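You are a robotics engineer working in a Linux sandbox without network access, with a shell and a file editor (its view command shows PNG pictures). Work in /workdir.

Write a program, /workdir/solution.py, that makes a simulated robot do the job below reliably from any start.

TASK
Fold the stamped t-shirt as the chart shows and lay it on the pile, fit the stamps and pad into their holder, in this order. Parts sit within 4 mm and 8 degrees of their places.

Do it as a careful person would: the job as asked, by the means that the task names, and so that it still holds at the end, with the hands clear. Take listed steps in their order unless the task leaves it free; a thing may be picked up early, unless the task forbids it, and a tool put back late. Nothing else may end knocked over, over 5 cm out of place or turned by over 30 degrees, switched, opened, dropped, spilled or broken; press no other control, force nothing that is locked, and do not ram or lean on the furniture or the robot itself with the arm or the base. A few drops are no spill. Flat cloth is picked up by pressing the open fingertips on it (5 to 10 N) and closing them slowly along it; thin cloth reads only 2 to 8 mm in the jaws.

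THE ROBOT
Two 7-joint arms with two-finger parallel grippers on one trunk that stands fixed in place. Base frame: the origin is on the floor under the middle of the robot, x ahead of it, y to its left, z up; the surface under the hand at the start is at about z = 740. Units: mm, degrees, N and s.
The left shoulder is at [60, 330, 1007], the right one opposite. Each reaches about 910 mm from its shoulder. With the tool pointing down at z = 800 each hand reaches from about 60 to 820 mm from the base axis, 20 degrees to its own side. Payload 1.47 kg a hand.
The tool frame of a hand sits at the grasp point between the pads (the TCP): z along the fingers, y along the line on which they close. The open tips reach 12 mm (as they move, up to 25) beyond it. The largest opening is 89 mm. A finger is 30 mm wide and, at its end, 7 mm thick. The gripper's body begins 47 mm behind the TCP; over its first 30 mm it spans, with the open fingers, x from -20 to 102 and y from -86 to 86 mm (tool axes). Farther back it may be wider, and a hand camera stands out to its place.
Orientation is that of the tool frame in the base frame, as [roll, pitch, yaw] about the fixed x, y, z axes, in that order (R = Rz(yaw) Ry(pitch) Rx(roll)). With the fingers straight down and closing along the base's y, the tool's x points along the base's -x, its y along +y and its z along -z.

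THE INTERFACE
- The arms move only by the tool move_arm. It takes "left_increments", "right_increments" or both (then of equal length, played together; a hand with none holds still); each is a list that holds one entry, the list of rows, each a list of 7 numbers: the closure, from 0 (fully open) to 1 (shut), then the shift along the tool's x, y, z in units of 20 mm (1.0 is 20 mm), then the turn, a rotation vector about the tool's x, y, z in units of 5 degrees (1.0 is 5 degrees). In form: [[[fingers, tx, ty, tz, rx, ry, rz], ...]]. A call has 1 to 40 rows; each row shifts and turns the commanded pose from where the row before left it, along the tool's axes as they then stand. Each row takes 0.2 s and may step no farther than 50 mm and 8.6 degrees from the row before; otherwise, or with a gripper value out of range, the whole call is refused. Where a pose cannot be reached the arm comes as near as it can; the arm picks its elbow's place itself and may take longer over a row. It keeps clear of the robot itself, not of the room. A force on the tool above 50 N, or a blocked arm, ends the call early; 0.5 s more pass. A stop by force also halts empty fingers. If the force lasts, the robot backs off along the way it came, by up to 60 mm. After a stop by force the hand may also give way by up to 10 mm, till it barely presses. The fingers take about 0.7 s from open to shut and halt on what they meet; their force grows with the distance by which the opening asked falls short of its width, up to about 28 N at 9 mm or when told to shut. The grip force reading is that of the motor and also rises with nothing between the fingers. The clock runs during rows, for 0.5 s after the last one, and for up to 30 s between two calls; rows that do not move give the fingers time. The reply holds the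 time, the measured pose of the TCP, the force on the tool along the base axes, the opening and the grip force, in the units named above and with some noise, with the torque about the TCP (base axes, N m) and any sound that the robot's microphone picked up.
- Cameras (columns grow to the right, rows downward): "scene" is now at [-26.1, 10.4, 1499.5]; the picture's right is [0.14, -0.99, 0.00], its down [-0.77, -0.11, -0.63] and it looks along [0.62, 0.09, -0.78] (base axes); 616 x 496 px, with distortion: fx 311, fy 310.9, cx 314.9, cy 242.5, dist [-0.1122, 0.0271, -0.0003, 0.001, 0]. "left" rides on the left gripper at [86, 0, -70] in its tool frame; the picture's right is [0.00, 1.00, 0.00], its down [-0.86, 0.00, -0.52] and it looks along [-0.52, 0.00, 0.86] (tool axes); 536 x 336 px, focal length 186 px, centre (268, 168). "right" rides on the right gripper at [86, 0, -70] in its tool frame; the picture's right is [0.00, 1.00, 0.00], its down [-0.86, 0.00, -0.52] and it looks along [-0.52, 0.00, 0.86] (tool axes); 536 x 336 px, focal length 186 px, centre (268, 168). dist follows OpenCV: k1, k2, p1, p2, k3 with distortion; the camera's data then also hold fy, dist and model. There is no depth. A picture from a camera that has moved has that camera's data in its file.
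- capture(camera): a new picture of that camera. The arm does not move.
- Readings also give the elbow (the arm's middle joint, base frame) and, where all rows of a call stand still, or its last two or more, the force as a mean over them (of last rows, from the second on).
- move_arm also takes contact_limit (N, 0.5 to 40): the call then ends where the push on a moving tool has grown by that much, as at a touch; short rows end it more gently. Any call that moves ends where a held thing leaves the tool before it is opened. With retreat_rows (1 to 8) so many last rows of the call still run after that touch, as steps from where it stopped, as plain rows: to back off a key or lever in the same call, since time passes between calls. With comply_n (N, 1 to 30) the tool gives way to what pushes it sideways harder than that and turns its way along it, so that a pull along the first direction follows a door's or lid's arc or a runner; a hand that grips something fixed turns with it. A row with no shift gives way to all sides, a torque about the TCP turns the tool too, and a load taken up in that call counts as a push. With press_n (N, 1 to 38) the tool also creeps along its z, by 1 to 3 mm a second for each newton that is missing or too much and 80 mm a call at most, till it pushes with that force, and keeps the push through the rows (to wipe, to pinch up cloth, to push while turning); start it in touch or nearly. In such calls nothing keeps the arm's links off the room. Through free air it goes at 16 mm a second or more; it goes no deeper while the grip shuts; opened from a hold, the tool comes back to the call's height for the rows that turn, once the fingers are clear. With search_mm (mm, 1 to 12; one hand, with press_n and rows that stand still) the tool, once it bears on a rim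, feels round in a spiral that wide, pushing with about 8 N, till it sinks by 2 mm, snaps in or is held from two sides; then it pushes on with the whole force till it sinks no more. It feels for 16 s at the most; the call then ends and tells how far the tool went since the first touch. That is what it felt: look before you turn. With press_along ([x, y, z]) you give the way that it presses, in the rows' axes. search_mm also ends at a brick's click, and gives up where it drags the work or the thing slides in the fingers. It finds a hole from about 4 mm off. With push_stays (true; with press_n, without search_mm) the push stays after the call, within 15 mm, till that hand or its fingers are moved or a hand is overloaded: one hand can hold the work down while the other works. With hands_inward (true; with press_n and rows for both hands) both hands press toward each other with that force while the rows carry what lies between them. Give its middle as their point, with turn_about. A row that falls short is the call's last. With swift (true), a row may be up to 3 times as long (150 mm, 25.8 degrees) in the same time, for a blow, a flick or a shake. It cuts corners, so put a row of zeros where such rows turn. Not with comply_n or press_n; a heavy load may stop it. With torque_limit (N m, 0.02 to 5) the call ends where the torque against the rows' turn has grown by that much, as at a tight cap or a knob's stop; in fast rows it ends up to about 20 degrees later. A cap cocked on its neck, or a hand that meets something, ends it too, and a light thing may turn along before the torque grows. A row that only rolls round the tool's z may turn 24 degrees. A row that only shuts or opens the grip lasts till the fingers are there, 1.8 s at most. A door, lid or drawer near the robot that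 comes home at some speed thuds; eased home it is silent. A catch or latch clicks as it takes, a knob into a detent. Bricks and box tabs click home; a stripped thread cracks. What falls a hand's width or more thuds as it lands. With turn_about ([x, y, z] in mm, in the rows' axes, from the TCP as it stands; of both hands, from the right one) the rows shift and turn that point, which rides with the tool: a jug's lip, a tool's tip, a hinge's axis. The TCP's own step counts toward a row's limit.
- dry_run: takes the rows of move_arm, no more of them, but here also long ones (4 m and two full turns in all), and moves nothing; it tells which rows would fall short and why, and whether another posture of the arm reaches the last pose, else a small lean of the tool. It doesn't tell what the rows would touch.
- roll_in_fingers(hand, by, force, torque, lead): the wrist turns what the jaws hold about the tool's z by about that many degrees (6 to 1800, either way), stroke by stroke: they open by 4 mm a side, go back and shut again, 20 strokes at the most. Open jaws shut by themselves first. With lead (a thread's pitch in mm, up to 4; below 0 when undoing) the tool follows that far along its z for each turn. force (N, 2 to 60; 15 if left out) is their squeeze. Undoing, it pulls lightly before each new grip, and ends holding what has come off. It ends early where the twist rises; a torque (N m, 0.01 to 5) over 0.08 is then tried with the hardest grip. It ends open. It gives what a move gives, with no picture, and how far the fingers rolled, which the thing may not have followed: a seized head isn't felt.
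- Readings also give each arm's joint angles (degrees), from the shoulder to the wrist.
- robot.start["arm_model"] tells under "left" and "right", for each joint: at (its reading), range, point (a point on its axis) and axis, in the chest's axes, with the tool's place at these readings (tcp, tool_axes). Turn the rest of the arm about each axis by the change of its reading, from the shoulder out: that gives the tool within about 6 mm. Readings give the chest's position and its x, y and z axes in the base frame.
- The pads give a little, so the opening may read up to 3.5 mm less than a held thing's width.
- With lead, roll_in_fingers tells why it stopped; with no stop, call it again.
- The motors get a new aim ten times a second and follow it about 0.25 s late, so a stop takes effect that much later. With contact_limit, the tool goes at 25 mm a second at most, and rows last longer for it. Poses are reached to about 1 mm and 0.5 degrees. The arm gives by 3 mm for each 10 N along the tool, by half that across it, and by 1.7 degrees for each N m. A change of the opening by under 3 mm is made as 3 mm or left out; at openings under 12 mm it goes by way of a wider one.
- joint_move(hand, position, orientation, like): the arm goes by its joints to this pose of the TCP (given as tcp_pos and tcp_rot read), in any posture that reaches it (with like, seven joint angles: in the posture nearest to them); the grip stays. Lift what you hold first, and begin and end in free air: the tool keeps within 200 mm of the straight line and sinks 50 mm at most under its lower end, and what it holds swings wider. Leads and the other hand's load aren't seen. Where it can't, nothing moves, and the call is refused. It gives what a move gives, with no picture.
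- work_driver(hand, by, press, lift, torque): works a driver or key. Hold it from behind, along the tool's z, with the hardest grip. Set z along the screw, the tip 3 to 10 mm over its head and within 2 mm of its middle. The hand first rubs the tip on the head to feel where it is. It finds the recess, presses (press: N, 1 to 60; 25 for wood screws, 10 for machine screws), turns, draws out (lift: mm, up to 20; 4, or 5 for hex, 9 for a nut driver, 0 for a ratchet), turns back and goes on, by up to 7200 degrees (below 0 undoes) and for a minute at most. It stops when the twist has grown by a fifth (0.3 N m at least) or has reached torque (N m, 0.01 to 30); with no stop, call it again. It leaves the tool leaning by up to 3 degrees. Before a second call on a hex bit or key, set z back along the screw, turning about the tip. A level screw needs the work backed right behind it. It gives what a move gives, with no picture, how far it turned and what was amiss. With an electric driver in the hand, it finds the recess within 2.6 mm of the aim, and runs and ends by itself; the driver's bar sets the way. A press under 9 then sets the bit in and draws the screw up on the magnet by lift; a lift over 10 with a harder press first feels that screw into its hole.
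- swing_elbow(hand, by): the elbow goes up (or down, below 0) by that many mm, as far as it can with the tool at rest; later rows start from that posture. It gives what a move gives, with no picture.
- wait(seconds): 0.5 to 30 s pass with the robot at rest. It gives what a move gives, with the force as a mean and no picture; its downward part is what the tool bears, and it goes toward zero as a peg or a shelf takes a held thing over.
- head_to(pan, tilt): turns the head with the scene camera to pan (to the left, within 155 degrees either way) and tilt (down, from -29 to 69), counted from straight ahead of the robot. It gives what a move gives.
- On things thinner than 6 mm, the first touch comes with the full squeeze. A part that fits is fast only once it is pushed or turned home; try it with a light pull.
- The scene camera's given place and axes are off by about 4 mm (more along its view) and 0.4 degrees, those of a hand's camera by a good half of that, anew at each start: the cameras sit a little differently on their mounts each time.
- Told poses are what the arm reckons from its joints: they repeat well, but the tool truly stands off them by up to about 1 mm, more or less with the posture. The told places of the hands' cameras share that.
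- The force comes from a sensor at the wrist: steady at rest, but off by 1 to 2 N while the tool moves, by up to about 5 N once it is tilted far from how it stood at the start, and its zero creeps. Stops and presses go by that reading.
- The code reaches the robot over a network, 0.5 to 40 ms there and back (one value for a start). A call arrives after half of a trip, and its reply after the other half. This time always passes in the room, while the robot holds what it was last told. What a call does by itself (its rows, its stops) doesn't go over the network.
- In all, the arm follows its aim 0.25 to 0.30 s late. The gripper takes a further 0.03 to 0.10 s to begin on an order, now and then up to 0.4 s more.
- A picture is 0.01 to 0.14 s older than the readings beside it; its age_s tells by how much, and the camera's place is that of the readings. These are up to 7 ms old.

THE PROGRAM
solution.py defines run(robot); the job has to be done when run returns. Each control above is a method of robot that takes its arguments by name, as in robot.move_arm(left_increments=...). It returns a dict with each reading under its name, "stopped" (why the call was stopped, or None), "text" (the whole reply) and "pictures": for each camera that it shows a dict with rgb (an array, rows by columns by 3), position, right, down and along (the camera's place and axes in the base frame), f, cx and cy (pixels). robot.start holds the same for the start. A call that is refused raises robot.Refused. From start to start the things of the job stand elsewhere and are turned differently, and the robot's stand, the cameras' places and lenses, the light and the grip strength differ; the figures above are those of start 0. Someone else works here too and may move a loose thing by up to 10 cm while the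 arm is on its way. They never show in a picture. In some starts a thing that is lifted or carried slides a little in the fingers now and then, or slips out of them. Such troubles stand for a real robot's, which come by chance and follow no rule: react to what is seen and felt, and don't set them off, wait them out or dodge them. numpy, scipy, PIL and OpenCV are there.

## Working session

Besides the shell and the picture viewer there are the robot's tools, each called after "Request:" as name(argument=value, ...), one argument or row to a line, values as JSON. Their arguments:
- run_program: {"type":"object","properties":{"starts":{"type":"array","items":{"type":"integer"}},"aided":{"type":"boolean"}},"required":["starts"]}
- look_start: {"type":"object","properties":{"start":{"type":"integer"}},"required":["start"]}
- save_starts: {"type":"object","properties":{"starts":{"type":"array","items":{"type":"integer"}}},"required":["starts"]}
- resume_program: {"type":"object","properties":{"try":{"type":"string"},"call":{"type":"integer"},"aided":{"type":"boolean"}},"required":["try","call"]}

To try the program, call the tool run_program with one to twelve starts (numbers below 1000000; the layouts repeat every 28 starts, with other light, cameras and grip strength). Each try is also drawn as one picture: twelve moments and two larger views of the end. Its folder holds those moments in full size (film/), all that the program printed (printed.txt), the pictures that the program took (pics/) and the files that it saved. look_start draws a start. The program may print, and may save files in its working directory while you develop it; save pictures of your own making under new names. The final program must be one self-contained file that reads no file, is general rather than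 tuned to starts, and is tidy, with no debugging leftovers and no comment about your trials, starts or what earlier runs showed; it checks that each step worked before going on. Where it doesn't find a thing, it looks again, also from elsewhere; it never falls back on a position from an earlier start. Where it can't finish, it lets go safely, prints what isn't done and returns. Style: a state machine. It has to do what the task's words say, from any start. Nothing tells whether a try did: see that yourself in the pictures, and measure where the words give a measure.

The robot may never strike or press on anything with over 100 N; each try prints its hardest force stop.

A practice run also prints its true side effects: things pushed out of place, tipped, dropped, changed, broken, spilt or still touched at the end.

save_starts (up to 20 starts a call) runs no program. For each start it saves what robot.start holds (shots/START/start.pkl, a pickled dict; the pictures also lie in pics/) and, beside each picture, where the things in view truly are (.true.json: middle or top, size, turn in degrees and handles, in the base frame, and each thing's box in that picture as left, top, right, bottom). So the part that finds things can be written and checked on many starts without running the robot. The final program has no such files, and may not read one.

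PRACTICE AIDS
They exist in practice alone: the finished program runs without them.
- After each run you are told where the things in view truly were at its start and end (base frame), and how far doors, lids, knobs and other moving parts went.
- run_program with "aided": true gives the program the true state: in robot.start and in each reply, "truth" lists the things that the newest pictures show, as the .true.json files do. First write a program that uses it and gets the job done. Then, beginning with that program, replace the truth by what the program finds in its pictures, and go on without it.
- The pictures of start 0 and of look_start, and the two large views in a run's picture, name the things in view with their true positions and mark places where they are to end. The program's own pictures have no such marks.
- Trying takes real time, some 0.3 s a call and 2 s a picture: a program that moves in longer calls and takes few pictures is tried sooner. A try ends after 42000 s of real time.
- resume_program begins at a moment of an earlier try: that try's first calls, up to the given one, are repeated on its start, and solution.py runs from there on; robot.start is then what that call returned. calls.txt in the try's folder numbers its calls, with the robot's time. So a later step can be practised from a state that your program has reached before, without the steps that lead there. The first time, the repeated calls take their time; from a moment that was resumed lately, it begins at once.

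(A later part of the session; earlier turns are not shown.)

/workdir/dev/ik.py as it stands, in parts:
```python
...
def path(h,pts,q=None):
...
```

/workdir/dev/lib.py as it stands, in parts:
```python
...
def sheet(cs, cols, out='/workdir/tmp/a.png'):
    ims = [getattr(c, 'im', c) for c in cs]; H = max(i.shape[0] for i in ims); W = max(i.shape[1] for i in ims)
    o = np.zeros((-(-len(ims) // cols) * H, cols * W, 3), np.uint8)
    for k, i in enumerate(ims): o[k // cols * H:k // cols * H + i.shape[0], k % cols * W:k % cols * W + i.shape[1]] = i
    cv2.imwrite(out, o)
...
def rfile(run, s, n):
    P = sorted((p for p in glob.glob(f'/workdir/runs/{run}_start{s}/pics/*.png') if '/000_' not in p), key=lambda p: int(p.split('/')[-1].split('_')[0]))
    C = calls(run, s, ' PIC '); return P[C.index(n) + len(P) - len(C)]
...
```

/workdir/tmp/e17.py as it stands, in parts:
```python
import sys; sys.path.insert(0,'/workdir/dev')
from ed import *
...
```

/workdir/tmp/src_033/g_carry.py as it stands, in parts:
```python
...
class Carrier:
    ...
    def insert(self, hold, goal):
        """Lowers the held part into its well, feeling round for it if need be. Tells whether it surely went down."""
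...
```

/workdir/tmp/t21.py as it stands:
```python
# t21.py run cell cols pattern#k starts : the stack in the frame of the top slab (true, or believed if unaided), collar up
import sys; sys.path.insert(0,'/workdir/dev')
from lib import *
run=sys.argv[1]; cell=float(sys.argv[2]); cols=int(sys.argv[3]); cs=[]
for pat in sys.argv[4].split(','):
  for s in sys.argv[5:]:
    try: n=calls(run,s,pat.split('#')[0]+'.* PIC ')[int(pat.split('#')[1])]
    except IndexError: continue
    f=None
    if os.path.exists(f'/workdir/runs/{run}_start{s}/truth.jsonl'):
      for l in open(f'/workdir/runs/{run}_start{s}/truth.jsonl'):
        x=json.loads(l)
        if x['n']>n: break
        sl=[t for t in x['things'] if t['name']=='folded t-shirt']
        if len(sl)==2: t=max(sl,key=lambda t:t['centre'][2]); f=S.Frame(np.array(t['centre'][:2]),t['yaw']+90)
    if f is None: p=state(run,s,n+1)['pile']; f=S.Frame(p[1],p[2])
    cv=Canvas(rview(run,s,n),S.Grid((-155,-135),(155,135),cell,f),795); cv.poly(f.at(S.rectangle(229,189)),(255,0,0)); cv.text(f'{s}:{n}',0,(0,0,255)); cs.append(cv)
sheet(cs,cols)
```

Request:
run_program(
  starts=[564,565,567,573,574,577,580,584,585,586,587,572],
)

```text
start 564: the program ran to its end; ended at 846 s after 449 calls; force stops 0; side effects: none; picture: runs/033_start564/film.png
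truly, at the start (base frame, mm): stamped t-shirt middle [604.0, -591.0, 766.0], its own corners (two of the hem, then the upper outer ends) [[622.0, -595.0, 741.0], [580.0, -543.0, 741.0], [554.0, -510.0, 745.0], [679.0, -654.0, 741.0]], the middle of its top edge [587.0, -477.0, 741.0], 24% lying open; stamp holder middle [679.0, -209.0, 748.0], turned 82.0 degrees; round fabric stamp middle [467.0, -332.0, 754.0], turned 141.0 degrees; square fabric stamp middle [404.0, -35.0, 754.0], turned -91.0 degrees; hexagon fabric stamp middle [348.0, -200.0, 754.0], turned 99.0 degrees; oblong fabric stamp middle [341.0, -316.0, 754.0], turned -172.0 degrees; fabric ink pad middle [486.0, -72.0, 751.0], turned 169.0 degrees
truly, at the end (base frame, mm): stamped t-shirt middle [477.0, -955.0, 795.0], its own corners (two of the hem, then the upper outer ends) [[581.0, -917.0, 787.0], [572.0, -996.0, 790.0], [512.0, -1010.0, 795.0], [502.0, -939.0, 802.0]], the middle of its top edge [591.0, -957.0, 784.0], 27% lying open; stamp holder middle [684.0, -212.0, 748.0], turned 82.0 degrees; round fabric stamp middle [646.0, -266.0, 762.0], turned -160.0 degrees; square fabric stamp middle [653.0, -208.0, 762.0], turned -97.0 degrees; hexagon fabric stamp middle [705.0, -273.0, 762.0], turned 142.0 degrees; oblong fabric stamp middle [711.0, -216.0, 762.0], turned -98.0 degrees; fabric ink pad middle [691.0, -157.0, 759.0], turned 82.0 degrees; folded t-shirt middle [483.0, -965.0, 771.0], turned -93.0 degrees; folded t-shirt middle [489.0, -969.0, 750.0], turned -97.0 degrees
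Trying to clear the work zone: stopped in row 5 (right hand): the held thing left the tool; the commanded pose is now the measured one
Trying to clear the work zone: the round stamp is not where it was
Trying to fit the stamps and the pad: stopped in row 6 (right hand): the held thing left the tool; the commanded pose is now the measured one
Trying to fit the stamps and the pad: the round stamp is not where it was
Trying to fit the stamps and the pad: stopped in row 6 (left hand): the held thing left the tool; the commanded pose is now the measured one
Done.

start 565: the program ran to its end; ended at 586 s after 314 calls; force stops 0; side effects: none; picture: runs/033_start565/film.png
truly, at the start (base frame, mm): stamped t-shirt middle [583.0, -172.0, 766.0], its own corners (two of the hem, then the upper outer ends) [[602.0, -175.0, 741.0], [557.0, -125.0, 741.0], [529.0, -94.0, 745.0], [663.0, -231.0, 741.0]], the middle of its top edge [560.0, -59.0, 741.0], 24% lying open; stamp holder middle [525.0, 110.0, 748.0], turned 151.0 degrees; round fabric stamp middle [678.0, 298.0, 754.0], turned -29.0 degrees; square fabric stamp middle [459.0, 258.0, 754.0], turned 92.0 degrees; hexagon fabric stamp middle [368.0, 9.0, 754.0], turned 131.0 degrees; oblong fabric stamp middle [741.0, 270.0, 754.0], turned 164.0 degrees; fabric ink pad middle [537.0, 386.0, 751.0], turned -81.0 degrees
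truly, at the end (base frame, mm): stamped t-shirt middle [491.0, -514.0, 797.0], its own corners (two of the hem, then the upper outer ends) [[579.0, -458.0, 788.0], [586.0, -521.0, 791.0], [551.0, -552.0, 803.0], [528.0, -491.0, 793.0]], the middle of its top edge [605.0, -498.0, 783.0], 28% lying open; stamp holder middle [526.0, 110.0, 748.0], turned 151.0 degrees; round fabric stamp middle [561.0, 55.0, 762.0], turned -55.0 degrees; square fabric stamp middle [511.0, 82.0, 762.0], turned 61.0 degrees; hexagon fabric stamp middle [591.0, 108.0, 762.0], turned 91.0 degrees; oblong fabric stamp middle [540.0, 134.0, 762.0], turned 151.0 degrees; fabric ink pad middle [477.0, 135.0, 759.0], turned -29.0 degrees; folded t-shirt middle [496.0, -514.0, 771.0], turned -81.0 degrees; folded t-shirt middle [505.0, -506.0, 750.0], turned -84.0 degrees
Trying to fit the stamps and the pad: the square stamp is not squarely in the fingers
Done.

start 567: the program ran to its end; ended at 682 s after 357 calls; force stops 0; side effects: none; picture: runs/033_start567/film.png
truly, at the start (base frame, mm): stamped t-shirt middle [654.0, -648.0, 766.0], its own corners (two of the hem, then the upper outer ends) [[672.0, -650.0, 741.0], [624.0, -604.0, 741.0], [593.0, -575.0, 745.0], [737.0, -701.0, 741.0]], the middle of its top edge [622.0, -538.0, 741.0], 24% lying open; stamp holder middle [720.0, -264.0, 748.0], turned -63.0 degrees; round fabric stamp middle [409.0, -103.0, 754.0], turned -83.0 degrees; square fabric stamp middle [636.0, -87.0, 754.0], turned 157.0 degrees; hexagon fabric stamp middle [442.0, -432.0, 754.0], turned 74.0 degrees; oblong fabric stamp middle [478.0, -217.0, 754.0], turned 99.0 degrees; fabric ink pad middle [597.0, -465.0, 751.0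], turned 0.0 degrees
truly, at the end (base frame, mm): stamped t-shirt middle [508.0, -931.0, 797.0], its own corners (two of the hem, then the upper outer ends) [[604.0, -937.0, 791.0], [588.0, -998.0, 792.0], [542.0, -956.0, 792.0], [513.0, -932.0, 786.0]], the middle of its top edge [607.0, -987.0, 783.0], 26% lying open; stamp holder middle [722.0, -265.0, 748.0], turned -63.0 degrees; round fabric stamp middle [724.0, -199.0, 762.0], turned -122.0 degrees; square fabric stamp middle [750.0, -251.0, 762.0], turned 117.0 degrees; hexagon fabric stamp middle [670.0, -226.0, 762.0], turned 117.0 degrees; oblong fabric stamp middle [699.0, -277.0, 762.0], turned 117.0 degrees; fabric ink pad middle [747.0, -316.0, 759.0], turned 117.0 degrees; folded t-shirt middle [517.0, -937.0, 771.0], turned -112.0 degrees; folded t-shirt middle [522.0, -935.0, 750.0], turned -115.0 degrees
Done.

start 573: the program ran to its end; ended at 654 s after 318 calls; force stops 0; side effects: none; picture: runs/033_start573/film.png
truly, at the start (base frame, mm): stamped t-shirt middle [648.0, -322.0, 766.0], its own corners (two of the hem, then the upper outer ends) [[666.0, -325.0, 741.0], [621.0, -276.0, 741.0], [592.0, -245.0, 745.0], [728.0, -380.0, 741.0]], the middle of its top edge [623.0, -210.0, 741.0], 24% lying open; stamp holder middle [567.0, -50.0, 748.0], turned 100.0 degrees; round fabric stamp middle [542.0, 275.0, 754.0], turned -84.0 degrees; square fabric stamp middle [483.0, 154.0, 754.0], turned -39.0 degrees; hexagon fabric stamp middle [430.0, -55.0, 754.0], turned -57.0 degrees; oblong fabric stamp middle [412.0, 99.0, 754.0], turned -63.0 degrees; fabric ink pad middle [683.0, 267.0, 751.0], turned -51.0 degrees
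truly, at the end (base frame, mm): stamped t-shirt middle [599.0, -655.0, 797.0], its own corners (two of the hem, then the upper outer ends) [[680.0, -581.0, 789.0], [700.0, -674.0, 795.0], [611.0, -624.0, 798.0], [581.0, -649.0, 801.0]], the middle of its top edge [717.0, -630.0, 783.0], 28% lying open; stamp holder middle [569.0, -52.0, 748.0], turned 100.0 degrees; round fabric stamp middle [547.0, -115.0, 762.0], turned -138.0 degrees; square fabric stamp middle [537.0, -58.0, 762.0], turned -80.0 degrees; hexagon fabric stamp middle [607.0, -105.0, 762.0], turned -80.0 degrees; oblong fabric stamp middle [596.0, -48.0, 762.0], turned -80.0 degrees; fabric ink pad middle [560.0, 3.0, 759.0], turned -80.0 degrees
Done.

start 574: the program ran to its end; ended at 687 s after 366 calls; force stops 0; side effects: none; picture: runs/033_start574/film.png
truly, at the start (base frame, mm): stamped t-shirt middle [572.0, -430.0, 766.0], its own corners (two of the hem, then the upper outer ends) [[591.0, -432.0, 741.0], [545.0, -384.0, 741.0], [515.0, -354.0, 745.0], [653.0, -486.0, 741.0]], the middle of its top edge [545.0, -318.0, 741.0], 24% lying open; stamp holder middle [695.0, 38.0, 748.0], turned 121.0 degrees; round fabric stamp middle [357.0, -45.0, 754.0], turned -166.0 degrees; square fabric stamp middle [508.0, 55.0, 754.0], turned 11.0 degrees; hexagon fabric stamp middle [408.0, -161.0, 754.0], turned 24.0 degrees; oblong fabric stamp middle [404.0, 149.0, 754.0], turned -119.0 degrees; fabric ink pad middle [492.0, 147.0, 751.0], turned -152.0 degrees
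truly, at the end (base frame, mm): stamped t-shirt middle [481.0, -618.0, 795.0], its own corners (two of the hem, then the upper outer ends) [[577.0, -575.0, 793.0], [586.0, -634.0, 792.0], [527.0, -646.0, 796.0], [487.0, -625.0, 800.0]], the middle of its top edge [590.0, -601.0, 790.0], 27% lying open; stamp holder middle [697.0, 36.0, 748.0], turned 121.0 degrees; round fabric stamp middle [702.0, -30.0, 762.0], turned 159.0 degrees; square fabric stamp middle [670.0, 19.0, 762.0], turned 32.0 degrees; hexagon fabric stamp middle [753.0, 1.0, 762.0], turned 1.0 degrees; oblong fabric stamp middle [721.0, 50.0, 762.0], turned -59.0 degrees; fabric ink pad middle [669.0, 84.0, 759.0], turned 122.0 degrees; folded t-shirt middle [487.0, -618.0, 771.0], turned -81.0 degrees; folded t-shirt middle [496.0, -611.0, 750.0], turned -85.0 degrees
Trying to clear the work zone: the holder is not squarely in the fingers
Done.

start 577: the program ran to its end; ended at 625 s after 334 calls; force stops 0; side effects: none; picture: runs/033_start577/film.png
truly, at the start (base frame, mm): stamped t-shirt middle [549.0, -266.0, 766.0], its own corners (two of the hem, then the upper outer ends) [[567.0, -273.0, 741.0], [533.0, -215.0, 741.0], [512.0, -179.0, 745.0], [615.0, -340.0, 741.0]], the middle of its top edge [550.0, -151.0, 741.0], 24% lying open; stamp holder middle [714.0, 111.0, 748.0], turned 96.0 degrees; round fabric stamp middle [484.0, 47.0, 754.0], turned -83.0 degrees; square fabric stamp middle [558.0, 298.0, 754.0], turned -14.0 degrees; hexagon fabric stamp middle [397.0, 142.0, 754.0], turned 128.0 degrees; oblong fabric stamp middle [517.0, 173.0, 754.0], turned 151.0 degrees; fabric ink pad middle [554.0, -39.0, 751.0], turned -94.0 degrees
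truly, at the end (base frame, mm): stamped t-shirt middle [688.0, -684.0, 795.0], its own corners (two of the hem, then the upper outer ends) [[768.0, -626.0, 790.0], [786.0, -688.0, 790.0], [695.0, -689.0, 796.0], [690.0, -673.0, 787.0]], the middle of its top edge [806.0, -672.0, 784.0], 29% lying open; stamp holder middle [715.0, 109.0, 748.0], turned 96.0 degrees; round fabric stamp middle [691.0, 47.0, 762.0], turned -67.0 degrees; square fabric stamp middle [684.0, 105.0, 762.0], turned 6.0 degrees; hexagon fabric stamp middle [751.0, 53.0, 762.0], turned 156.0 degrees; oblong fabric stamp middle [743.0, 111.0, 762.0], turned 96.0 degrees; fabric ink pad middle [708.0, 164.0, 759.0], turned -84.0 degrees
Trying to fit the stamps and the pad: stopped in row 8 (left hand): the held thing left the tool; the commanded pose is now the measured one
Done.

start 580: the program ran to its end; ended at 579 s after 317 calls; force stops 0; side effects: none; picture: runs/033_start580/film.png
truly, at the start (base frame, mm): stamped t-shirt middle [512.0, -183.0, 766.0], its own corners (two of the hem, then the upper outer ends) [[531.0, -187.0, 741.0], [489.0, -135.0, 741.0], [462.0, -103.0, 745.0], [588.0, -245.0, 741.0]], the middle of its top edge [495.0, -69.0, 741.0], 24% lying open; stamp holder middle [549.0, 150.0, 748.0], turned 174.0 degrees; round fabric stamp middle [354.0, 64.0, 754.0], turned 166.0 degrees; square fabric stamp middle [332.0, 286.0, 754.0], turned -122.0 degrees; hexagon fabric stamp middle [426.0, 35.0, 754.0], turned -4.0 degrees; oblong fabric stamp middle [402.0, 228.0, 754.0], turned 87.0 degrees; fabric ink pad middle [489.0, 338.0, 751.0], turned -164.0 degrees; folding chart middle [716.0, -263.0, 873.0], turned -88.0 degrees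; folded t-shirt middle [380.0, -403.0, 771.0], turned -64.0 degrees; folded t-shirt middle [387.0, -398.0, 750.0], turned -66.0 degrees
truly, at the end (base frame, mm): stamped t-shirt middle [377.0, -406.0, 798.0], its own corners (two of the hem, then the upper outer ends) [[411.0, -330.0, 788.0], [452.0, -397.0, 786.0], [460.0, -439.0, 785.0], [367.0, -390.0, 798.0]], the middle of its top edge [495.0, -354.0, 776.0], 29% lying open; stamp holder middle [548.0, 152.0, 748.0], turned 174.0 degrees; round fabric stamp middle [602.0, 114.0, 762.0], turned -171.0 degrees; square fabric stamp middle [544.0, 121.0, 762.0], turned 174.0 degrees; hexagon fabric stamp middle [608.0, 174.0, 762.0], turned -6.0 degrees; oblong fabric stamp middle [550.0, 179.0, 762.0], turned -6.0 degrees; fabric ink pad middle [493.0, 158.0, 759.0], turned 175.0 degrees; folded t-shirt middle [386.0, -407.0, 771.0], turned -63.0 degrees; folded t-shirt middle [391.0, -404.0, 750.0], turned -66.0 degrees; bar tray middle [538.0, 900.0, 745.0], turned -90.0 degrees; side bar middle [573.0, 825.0, 752.0], turned 0.0 degrees
Done.

start 584: the program ran to its end; ended at 794 s after 433 calls; force stops 0; side effects: none; picture: runs/033_start584/film.png
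truly, at the start (base frame, mm): stamped t-shirt middle [529.0, -539.0, 766.0], its own corners (two of the hem, then the upper outer ends) [[544.0, -550.0, 741.0], [527.0, -486.0, 741.0], [515.0, -445.0, 745.0], [574.0, -627.0, 741.0]], the middle of its top edge [558.0, -428.0, 741.0], 24% lying open; stamp holder middle [687.0, -180.0, 748.0], turned 31.0 degrees; round fabric stamp middle [423.0, -331.0, 754.0], turned 178.0 degrees; square fabric stamp middle [501.0, -177.0, 754.0], turned -6.0 degrees; hexagon fabric stamp middle [329.0, -207.0, 754.0], turned 92.0 degrees; oblong fabric stamp middle [372.0, -85.0, 754.0], turned -104.0 degrees; fabric ink pad middle [383.0, 31.0, 751.0], turned -98.0 degrees
truly, at the end (base frame, mm): stamped t-shirt middle [511.0, -833.0, 795.0], its own corners (two of the hem, then the upper outer ends) [[587.0, -775.0, 791.0], [608.0, -846.0, 786.0], [561.0, -855.0, 797.0], [492.0, -818.0, 803.0]], the middle of its top edge [620.0, -786.0, 781.0], 28% lying open; stamp holder middle [685.0, -181.0, 748.0], turned 31.0 degrees; round fabric stamp middle [620.0, -185.0, 762.0], turned -131.0 degrees; square fabric stamp middle [670.0, -155.0, 762.0], turned -59.0 degrees; hexagon fabric stamp middle [651.0, -235.0, 762.0], turned 152.0 degrees; oblong fabric stamp middle [699.0, -205.0, 762.0], turned -149.0 degrees; fabric ink pad middle [734.0, -152.0, 759.0], turned 31.0 degrees; folded t-shirt middle [516.0, -833.0, 771.0], turned -71.0 degrees; folded t-shirt middle [523.0, -829.0, 750.0], turned -74.0 degrees
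Done.

start 585: the program ran to its end; ended at 729 s after 364 calls; force stops 0; side effects: none; picture: runs/033_start585/film.png
truly, at the start (base frame, mm): stamped t-shirt middle [615.0, -352.0, 766.0], its own corners (two of the hem, then the upper outer ends) [[630.0, -365.0, 741.0], [618.0, -299.0, 741.0], [609.0, -258.0, 745.0], [653.0, -444.0, 741.0]], the middle of its top edge [654.0, -244.0, 741.0], 24% lying open; stamp holder middle [672.0, -122.0, 748.0], turned 125.0 degrees; round fabric stamp middle [362.0, -66.0, 754.0], turned -161.0 degrees; square fabric stamp middle [407.0, 165.0, 754.0], turned 36.0 degrees; hexagon fabric stamp middle [390.0, -149.0, 754.0], turned -27.0 degrees; oblong fabric stamp middle [493.0, 124.0, 754.0], turned 136.0 degrees; fabric ink pad middle [484.0, -136.0, 751.0], turned 14.0 degrees
truly, at the end (base frame, mm): stamped t-shirt middle [531.0, -638.0, 797.0], its own corners (two of the hem, then the upper outer ends) [[636.0, -593.0, 786.0], [630.0, -669.0, 786.0], [542.0, -690.0, 798.0], [542.0, -619.0, 798.0]], the middle of its top edge [642.0, -632.0, 785.0], 25% lying open; stamp holder middle [673.0, -123.0, 748.0], turned 126.0 degrees; round fabric stamp middle [683.0, -188.0, 762.0], turned 172.0 degrees; square fabric stamp middle [648.0, -142.0, 762.0], turned 36.0 degrees; hexagon fabric stamp middle [731.0, -152.0, 762.0], turned -55.0 degrees; oblong fabric stamp middle [696.0, -106.0, 762.0], turned 126.0 degrees; fabric ink pad middle [641.0, -77.0, 759.0], turned -54.0 degrees; folded t-shirt middle [538.0, -644.0, 771.0], turned -87.0 degrees; folded t-shirt middle [546.0, -643.0, 750.0], turned -90.0 degrees
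Done.

start 586: the program ran to its end; ended at 595 s after 333 calls; force stops 0; side effects: none; picture: runs/033_start586/film.png
truly, at the start (base frame, mm): stamped t-shirt middle [537.0, -199.0, 766.0], its own corners (two of the hem, then the upper outer ends) [[553.0, -209.0, 741.0], [529.0, -146.0, 741.0], [513.0, -107.0, 745.0], [590.0, -282.0, 741.0]], the middle of its top edge [555.0, -86.0, 741.0], 24% lying open; stamp holder middle [662.0, 246.0, 748.0], turned -162.0 degrees; round fabric stamp middle [312.0, 290.0, 754.0], turned -163.0 degrees; square fabric stamp middle [412.0, 230.0, 754.0], turned -180.0 degrees; hexagon fabric stamp middle [366.0, 148.0, 754.0], turned -71.0 degrees; oblong fabric stamp middle [566.0, 81.0, 754.0], turned 168.0 degrees; fabric ink pad middle [492.0, 275.0, 751.0], turned 150.0 degrees
truly, at the end (base frame, mm): stamped t-shirt middle [438.0, -606.0, 795.0], its own corners (two of the hem, then the upper outer ends) [[526.0, -546.0, 792.0], [535.0, -611.0, 799.0], [491.0, -659.0, 800.0], [451.0, -614.0, 801.0]], the middle of its top edge [552.0, -589.0, 782.0], 28% lying open; stamp holder middle [663.0, 247.0, 748.0], turned -162.0 degrees; round fabric stamp middle [728.0, 236.0, 762.0], turned 179.0 degrees; square fabric stamp middle [674.0, 218.0, 762.0], turned -162.0 degrees; hexagon fabric stamp middle [709.0, 291.0, 762.0], turned -102.0 degrees; oblong fabric stamp middle [655.0, 272.0, 762.0], turned -161.0 degrees; fabric ink pad middle [611.0, 228.0, 759.0], turned -162.0 degrees; folded t-shirt middle [442.0, -606.0, 771.0], turned -79.0 degrees; folded t-shirt middle [451.0, -598.0, 750.0], turned -82.0 degrees
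Trying to fit the stamps and the pad: stopped in row 6 (left hand): the held thing left the tool; the commanded pose is now the measured one
Done.

start 587: the program ran to its end; ended at 755 s after 370 calls; force stops 0; side effects: none; picture: runs/033_start587/film.png
truly, at the start (base frame, mm): stamped t-shirt middle [648.0, -466.0, 766.0], its own corners (two of the hem, then the upper outer ends) [[664.0, -477.0, 741.0], [645.0, -413.0, 741.0], [632.0, -373.0, 745.0], [695.0, -553.0, 741.0]], the middle of its top edge [676.0, -354.0, 741.0], 24% lying open; stamp holder middle [705.0, -66.0, 748.0], turned 121.0 degrees; round fabric stamp middle [510.0, 152.0, 754.0], turned -81.0 degrees; square fabric stamp middle [509.0, -112.0, 754.0], turned 170.0 degrees; hexagon fabric stamp middle [444.0, -131.0, 754.0], turned -148.0 degrees; oblong fabric stamp middle [491.0, 31.0, 754.0], turned 65.0 degrees; fabric ink pad middle [507.0, -255.0, 751.0], turned 114.0 degrees
truly, at the end (base frame, mm): stamped t-shirt middle [685.0, -819.0, 795.0], its own corners (two of the hem, then the upper outer ends) [[780.0, -761.0, 787.0], [785.0, -835.0, 788.0], [754.0, -842.0, 798.0], [663.0, -821.0, 806.0]], the middle of its top edge [793.0, -783.0, 785.0], 28% lying open; stamp holder middle [708.0, -69.0, 748.0], turned 122.0 degrees; round fabric stamp middle [713.0, -135.0, 762.0], turned -115.0 degrees; square fabric stamp middle [682.0, -86.0, 762.0], turned -148.0 degrees; hexagon fabric stamp middle [765.0, -103.0, 762.0], turned -118.0 degrees; oblong fabric stamp middle [732.0, -54.0, 762.0], turned 122.0 degrees; fabric ink pad middle [679.0, -22.0, 759.0], turned 122.0 degrees
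Trying to clear the work zone: stopped in row 7 (left hand): the held thing left the tool; the commanded pose is now the measured one
Done.

start 572: the program ran to its end; ended at 1106 s after 830 calls; force stops 0; side effects: none; picture: runs/033_start572/film.png
truly, at the start (base frame, mm): stamped t-shirt middle [552.0, -147.0, 766.0], its own corners (two of the hem, then the upper outer ends) [[570.0, -152.0, 741.0], [531.0, -98.0, 741.0], [507.0, -64.0, 745.0], [623.0, -215.0, 741.0]], the middle of its top edge [542.0, -33.0, 741.0], 24% lying open; stamp holder middle [623.0, 177.0, 748.0], turned -177.0 degrees; round fabric stamp middle [325.0, 65.0, 754.0], turned 159.0 degrees; square fabric stamp middle [528.0, 338.0, 754.0], turned -179.0 degrees; hexagon fabric stamp middle [442.0, 43.0, 754.0], turned -2.0 degrees; oblong fabric stamp middle [351.0, 296.0, 754.0], turned -89.0 degrees; fabric ink pad middle [415.0, 206.0, 751.0], turned 0.0 degrees; folding chart middle [760.0, -145.0, 873.0], turned -77.0 degrees
truly, at the end (base frame, mm): stamped t-shirt middle [441.0, -542.0, 795.0], its own corners (two of the hem, then the upper outer ends) [[511.0, -461.0, 786.0], [545.0, -573.0, 787.0], [485.0, -579.0, 804.0], [451.0, -483.0, 790.0]], the middle of its top edge [557.0, -509.0, 781.0], 28% lying open; stamp holder middle [615.0, 180.0, 748.0], turned -178.0 degrees; round fabric stamp middle [674.0, 151.0, 762.0], turned -113.0 degrees; square fabric stamp middle [617.0, 149.0, 762.0], turned -178.0 degrees; hexagon fabric stamp middle [672.0, 210.0, 762.0], turned 2.0 degrees; oblong fabric stamp middle [614.0, 207.0, 762.0], turned -178.0 degrees; fabric ink pad middle [561.0, 178.0, 764.0], turned 2.0 degrees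; folded t-shirt middle [447.0, -545.0, 771.0], turned -74.0 degrees; folded t-shirt middle [454.0, -534.0, 750.0], turned -77.0 degrees
Trying to clear the work zone: the holder is not squarely in the fingers
```

```bash
cd /workdir; python3 tmp/t39.py 033 | cut -c1-150; python3 tmp/t21.py 033 0.95 6 'inspect#-1' 564 565 567 572 573 574 577 580 584 585 586 587;  grep "^==" runs/033_start572/log.txt | tr '\n' ';' | cut -c1-1300; echo; awk '/== FIT/{f=1} f' runs/033_start572/log.txt | grep "\.\. plan\|\.\. sight \|name_part\|TROUBLE\|\.\. lower\|feel_seat (" | cut -c1-130 | awk '/lower/{printf "%s ", $3; next} {print}' | head -70
```

```text
033 564  seen [ 4 -3  9 -7]
033 565  seen [-2  0  0  2]
033 567  seen [ 0  3 -4 -6]
033 572  seen [ 4 -1  4  4]
033 573  seen [ 6 -2  3  1]
033 574  seen [-3 -6  1  4]
033 577  seen [1 2 3 6]
033 580  seen [ 8  4 -1  1]
033 584  seen [ 7 -4  0  3]
033 585  seen [ 0 -5  1 -8]
033 586  seen [-4 -4 -3 -2]
033 587  seen [ 5 -1  2  1]
== SURVEY call 0 t 0;== CLEAR call 30 t 52;== CLEAR call 38 t 65;== CLEAR call 54 t 86;== CLEAR call 66 t 105;== CLEAR call 78 t 124;== CLEAR call 90 t 142;== OPEN_OUT call 90 t 142;== FLATTEN call 108 t 183;== FLATTEN call 118 t 208;== FOLD_SIDES call 121 t 214;== FOLD_SIDES call 127 t 228;== FOLD_SIDES call 135 t 246;== FOLD_HEM call 139 t 254;== FOLD_HEM call 147 t 270;== FETCH_PILE call 154 t 288;== FETCH_PILE call 162 t 310;== STACK call 164 t 312;== INSPECT call 177 t 335;== RETURN_PILE call 180 t 341;== RETURN_PILE call 186 t 357;== RETURN_PILE call 194 t 380;== RETURN_PILE call 201 t 398;== RETURN_PILE call 207 t 413;== RETURN_PILE call 212 t 425;== RETURN_HOLDER call 214 t 427;== RETURN_HOLDER call 228 t 450;== FIT call 228 t 450;== FIT call 242 t 470;== FIT call 256 t 489;== FIT call 311 t 545;==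 FIT call 325 t 566;== FIT call 340 t 589;== FIT call 398 t 650;== FIT call 456 t 711;== FIT call 514 t 773;== FIT call 572 t 833;== FIT call 630 t 893;== FIT call 688 t 953;== FIT call 746 t 1014;== FIT call 768 t 1040;== FIT call 826 t 1100;== END t 1106.3 real 7946;

  .. plan ('square(527.8,337.7,0.7)', 'square(624.4,145.1,362.9)', 'left', 0.0, 0)
  .. sight square(527.4,336.7,0.7)
-0.3   .. plan ('oblong(350.9,296.8,-89.3)', 'oblong(621.7,203.6,182.8)', 'left', 0.0, 0)
  .. sight oblong(350.4,296.6,-89.2)
0.1   .. plan ('ink(436.3,328.0,-0.0)', 'ink(566.8,173.4,363.0)', 'left', 270.0, 0)
  .. sight ink(436.0,328.7,-0.1)
9.6 9.5 9.4 8.6 9.9 9.6 9.8 9.7 9.9 9.6 9.8 9.8 9.9 9.6   .. sight ink(565.2,174.3,362.8)
  .. plan ('hexagon(611.6,312.3,-1.5)', 'hexagon(677.5,206.9,362.3)', 'left', 0.0, 0)
  .. sight hexagon(611.4,312.5,-1.3)
0.6   .. plan ('round(308.6,360.2,65.0)', 'round(679.2,147.3,422.6)', 'left', 300.0, 0)
  .. sight round(307.9,359.7,65.0)
0.4   .. feel_seat ('ink pad', False, np.float64(755.9))
  .. plan ('ink(565.2,174.3,362.8)', 'ink(563.7,173.5,362.9)', 'left', 90.0, 0)
  .. sight ink(563.9,173.8,362.5)
8.3 7.8 7.9 8.0 8.1 7.6 8.2 8.1 8.1 7.3 8.3 8.6 8.4 8.1   .. sight ink(567.3,173.5,362.5)
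  .. feel_seat ('ink pad', False, np.float64(756.6))
  .. plan ('ink(567.3,173.5,362.5)', 'ink(563.3,172.7,362.8)', 'left', 90.0, 0)
  .. sight ink(564.4,172.7,363.0)
8.8 9.0 8.5 8.9 8.2 8.4 8.6 8.8 8.3 8.2 8.3 8.9 8.2 8.4   .. sight ink(567.1,172.7,362.4)
  .. feel_seat ('ink pad', False, np.float64(756.5))
  .. plan ('ink(567.1,172.7,362.4)', 'ink(563.8,172.0,363.0)', 'left', 270.0, 0)
  .. sight ink(564.9,173.7,362.0)
9.3 9.4 8.9 8.8 8.8 9.2 8.7 8.6 9.7 9.5 8.9 8.9 8.9 9.0   .. sight ink(560.2,174.1,362.1)
  .. feel_seat ('ink pad', False, np.float64(755.4))
  .. plan ('ink(560.2,174.1,362.1)', 'ink(561.4,175.3,362.3)', 'left', 90.0, 0)
  .. sight ink(562.4,174.0,361.5)
8.6 8.5 8.6 8.4 8.2 8.2 8.6 8.6 8.1 8.0 8.3 8.6 7.8 7.8   .. sight ink(566.7,174.9,362.6)
  .. feel_seat ('ink pad', False, np.float64(756.5))
  .. plan ('ink(566.7,174.9,362.6)', 'ink(562.6,173.6,363.0)', 'left', 270.0, 0)
  .. sight ink(562.6,175.2,362.6)
8.6 8.5 8.5 8.4 8.3 8.6 8.1 8.0 8.4 8.6 8.1 7.9 8.0 7.9   .. sight ink(560.9,175.1,362.1)
  .. feel_seat ('ink pad', False, np.float64(755.4))
  .. plan ('ink(560.9,175.1,362.1)', 'ink(562.3,176.3,362.1)', 'left', 90.0, 0)
  .. sight ink(562.9,174.5,362.4)
6.9 6.9 6.9 7.1 6.7 6.5 7.2 6.8 6.7 6.5 6.5 7.1 6.2 6.1   .. sight ink(566.1,175.7,362.0)
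  .. feel_seat ('ink pad', False, np.float64(756.5))
  .. plan ('ink(566.1,175.7,362.0)', 'ink(562.6,174.6,362.4)', 'left', 270.0, 0)
  .. sight ink(566.5,176.6,361.2)
8.4 8.7 8.3 8.4 8.6 9.0 8.3 8.1 9.2 9.7 8.8 8.1 8.8 8.8   .. sight ink(559.3,176.8,362.0)
  .. feel_seat ('ink pad', False, np.float64(756.3))
  .. plan ('ink(559.3,176.8,362.0)', 'ink(558.0,177.5,362.1)', 'left', 90.0, 0)
  .. sight ink(557.2,175.4,362.5)
16.8 8.7   .. sight ink(561.3,176.5,362.2)
  .. feel_seat ('ink pad', False, np.float64(756.5))
  .. plan ('ink(561.3,176.5,362.2)', 'ink(557.9,177.1,362.3)', 'left', 270.0, 0)
  .. sight ink(557.1,177.5,361.4)
9.0 9.2 8.6 9.0 9.0 8.8 8.7 8.8 8.9 9.4 8.4 8.4 8.4 8.2   .. sight ink(556.6,177.8,361.6)
```

View /workdir/tmp/a.png

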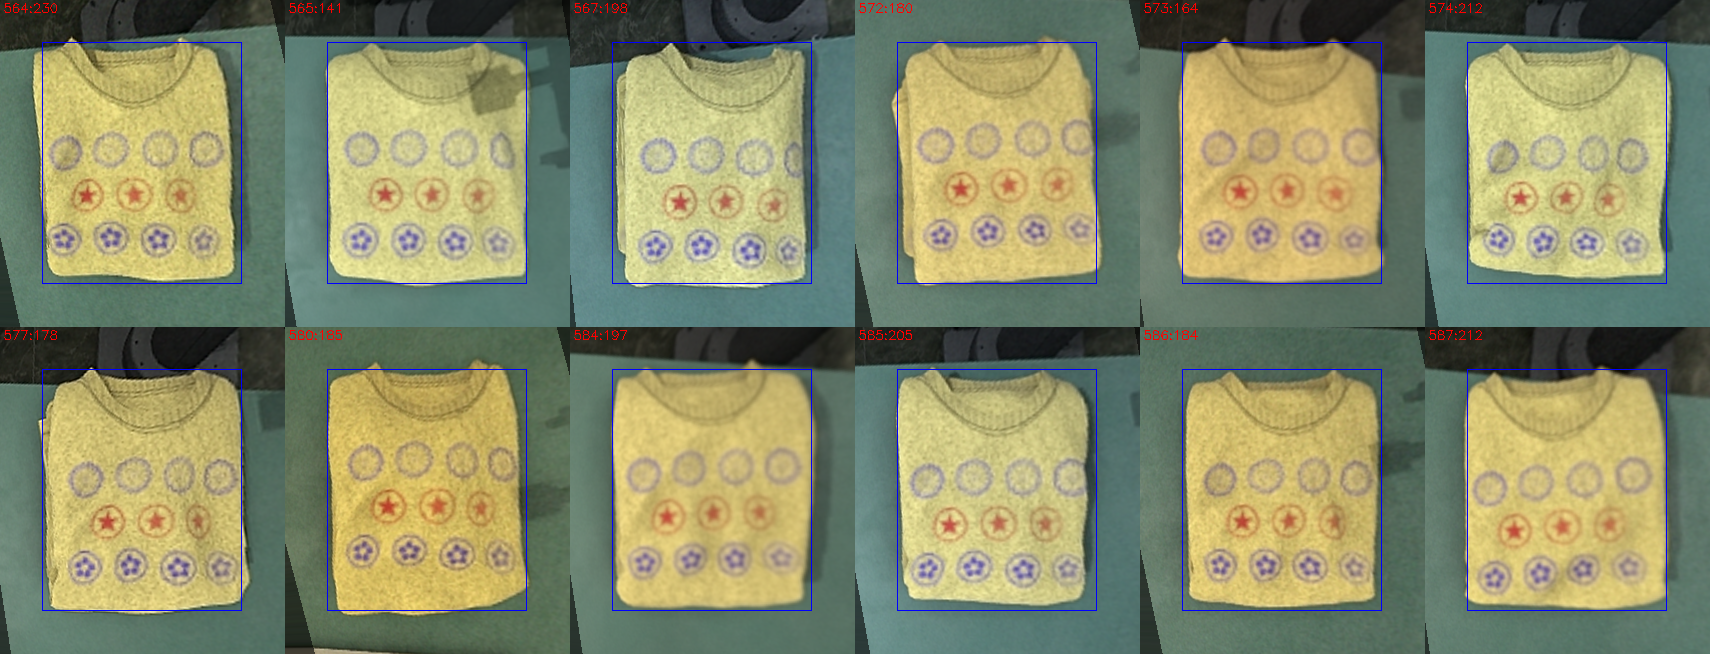

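```bash
cd /workdir && awk '/== FIT call 256/,/== FIT call 311/' runs/033_start572/log.txt | cut -c1-110 | grep -v "lower<insert<carry<bring 2 \|insert<carry<bring<fit 1 \|\.\. lower" | head -34; grep "insert<carry<bring<fit PIC\|sight<carry<bring<fit PIC" runs/033_start572/log.txt | cut -d' ' -f1,2 | tr '\n' ';'
```

```text
== FIT call 256 t 489
257 travel<close_view<sight_holder<check_wells 3 t490 R5793 l[623, 198, 924] j[12, -5, -73] o88.8 F[0, 0, 0] 
258 close_view<sight_holder<check_wells<fit PIC left
  .. plan ('ink(436.3,328.0,-0.0)', 'ink(566.8,173.4,363.0)', 'left', 270.0, 0)
259 travel<approach<carry<bring 7 t493 R5801 l[391, 329, 829] j[4, 2, -1] o88.8 F[0, 0, 0] 
260 sight<approach<carry<bring PIC left
  .. sight ink(436.0,328.7,-0.1)
261 carry<bring<fit 4 t495 R5809 l[436, 328, 791] j[5, 0, 1] o88.8 F[0, 0, 0] 
262 carry<bring<fit 1 t497 R5813 l[436, 329, 770] j[4, -1, 1] o88.8 F[0, 0, 0] 
263 grip<carry<bring<fit 1 t498 R5819 l[436, 329, 770] j[4, -1, 1] o70.1 F[0, 0, 0] 
264 skim<carry<bring<fit 8 t501 R5829 l[522, 170, 800] j[10, -5, 26] o70.1 F[-1, 0, 0] 
265 insert<carry<bring<fit PIC left
266 skim<insert<carry<bring 3 t502 R5837 l[566, 174, 801] j[9, -5, 24] o70.1 F[0, 0, 0] 
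268 lower<insert<carry<bring 7 t505 R5848 l[566, 173, 787] j[8, -6, 24] o70.1 F[0, 0, 0] STOP stopped in row 5
271 lower<insert<carry<bring 5 t508 R5859 l[568, 173, 787] j[8, -6, 24] o70.1 F[0, 0, 0] STOP stopped in row 3
274 lower<insert<carry<bring 5 t510 R5871 l[567, 172, 787] j[9, -5, 24] o70.1 F[0, 0, 0] STOP stopped in row 3
277 lower<insert<carry<bring 5 t513 R5883 l[564, 174, 786] j[8, -6, 24] o70.1 F[-1, 0, -1] STOP stopped in row
280 lower<insert<carry<bring 5 t516 R5894 l[566, 175, 787] j[8, -5, 24] o70.1 F[0, 0, 0] STOP stopped in row 3
283 lower<insert<carry<bring 5 t519 R5908 l[568, 172, 787] j[8, -6, 24] o70.1 F[0, 0, 0] STOP stopped in row 3
286 lower<insert<carry<bring 5 t522 R5919 l[565, 172, 787] j[8, -6, 24] o70.1 F[0, 0, 0] STOP stopped in row 3
289 lower<insert<carry<bring 5 t525 R5929 l[565, 176, 787] j[8, -6, 24] o70.1 F[0, 0, 0] STOP stopped in row 3
292 lower<insert<carry<bring 5 t527 R5939 l[568, 175, 787] j[8, -6, 24] o70.1 F[0, 0, 0] STOP stopped in row 3
295 lower<insert<carry<bring 5 t530 R5948 l[570, 174, 787] j[8, -6, 24] o70.1 F[0, 0, 0] STOP stopped in row 3
298 lower<insert<carry<bring 5 t533 R5958 l[566, 170, 787] j[8, -6, 24] o70.1 F[0, 0, 0] STOP stopped in row 3
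301 lower<insert<carry<bring 5 t536 R5967 l[564, 174, 787] j[8, -6, 24] o70.1 F[0, 0, 0] STOP stopped in row 3
304 lower<insert<carry<bring 5 t539 R5976 l[567, 177, 787] j[8, -6, 23] o70.1 F[-1, 0, 0] STOP stopped in row 
307 lower<insert<carry<bring 5 t542 R5985 l[567, 174, 787] j[8, -6, 24] o70.1 F[-1, 0, 0] STOP stopped in row 
308 grip<carry<bring<fit 1 t543 R5989 l[566, 174, 787] j[8, -6, 24] o78.0 F[0, 0, 0] 
309 lift_off<carry<bring<fit 3 t544 R5992 l[566, 174, 822] j[8, -5, 23] o78.0 F[0, 0, 0] 
310 carry<bring<fit 2 t545 R5994 l[522, 171, 837] j[10, -3, 24] o88.8 F[0, 0, 0] 
311 sight<carry<bring<fit PIC left
  .. sight ink(565.2,174.3,362.8)
== FIT call 311 t 545
237 insert<carry<bring<fit;251 insert<carry<bring<fit;265 insert<carry<bring<fit;311 sight<carry<bring<fit;320 insert<carry<bring<fit;335 insert<carry<bring<fit;352 insert<carry<bring<fit;398 sight<carry<bring<fit;410 insert<carry<bring<fit;456 sight<carry<bring<fit;468 insert<carry<bring<fit;514 sight<carry<bring<fit;526 insert<carry<bring<fit;572 sight<carry<bring<fit;584 insert<carry<bring<fit;630 sight<carry<bring<fit;642 insert<carry<bring<fit;688 sight<carry<bring<fit;700 insert<carry<bring<fit;746 sight<carry<bring<fit;758 insert<carry<bring<fit;768 sight<carry<bring<fit;780 insert<carry<bring<fit;826 sight<carry<bring<fit;
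```

```bash
cd /workdir && python3 - <<'E'
import sys; sys.path.insert(0,'/workdir/dev')
from lib import *
ims=[]
for n in (260,265,311,352,398,514):
    im=cv2.imread(rfile('033',572,n))[20:250,130:410]; im=cv2.resize(im,None,fx=2.2,fy=2.2,interpolation=cv2.INTER_CUBIC); cv2.putText(im,str(n),(3,14),0,0.5,(0,0,255),1); ims.append(im)
sheet(ims,3)
E
```

```text
(no output)
```

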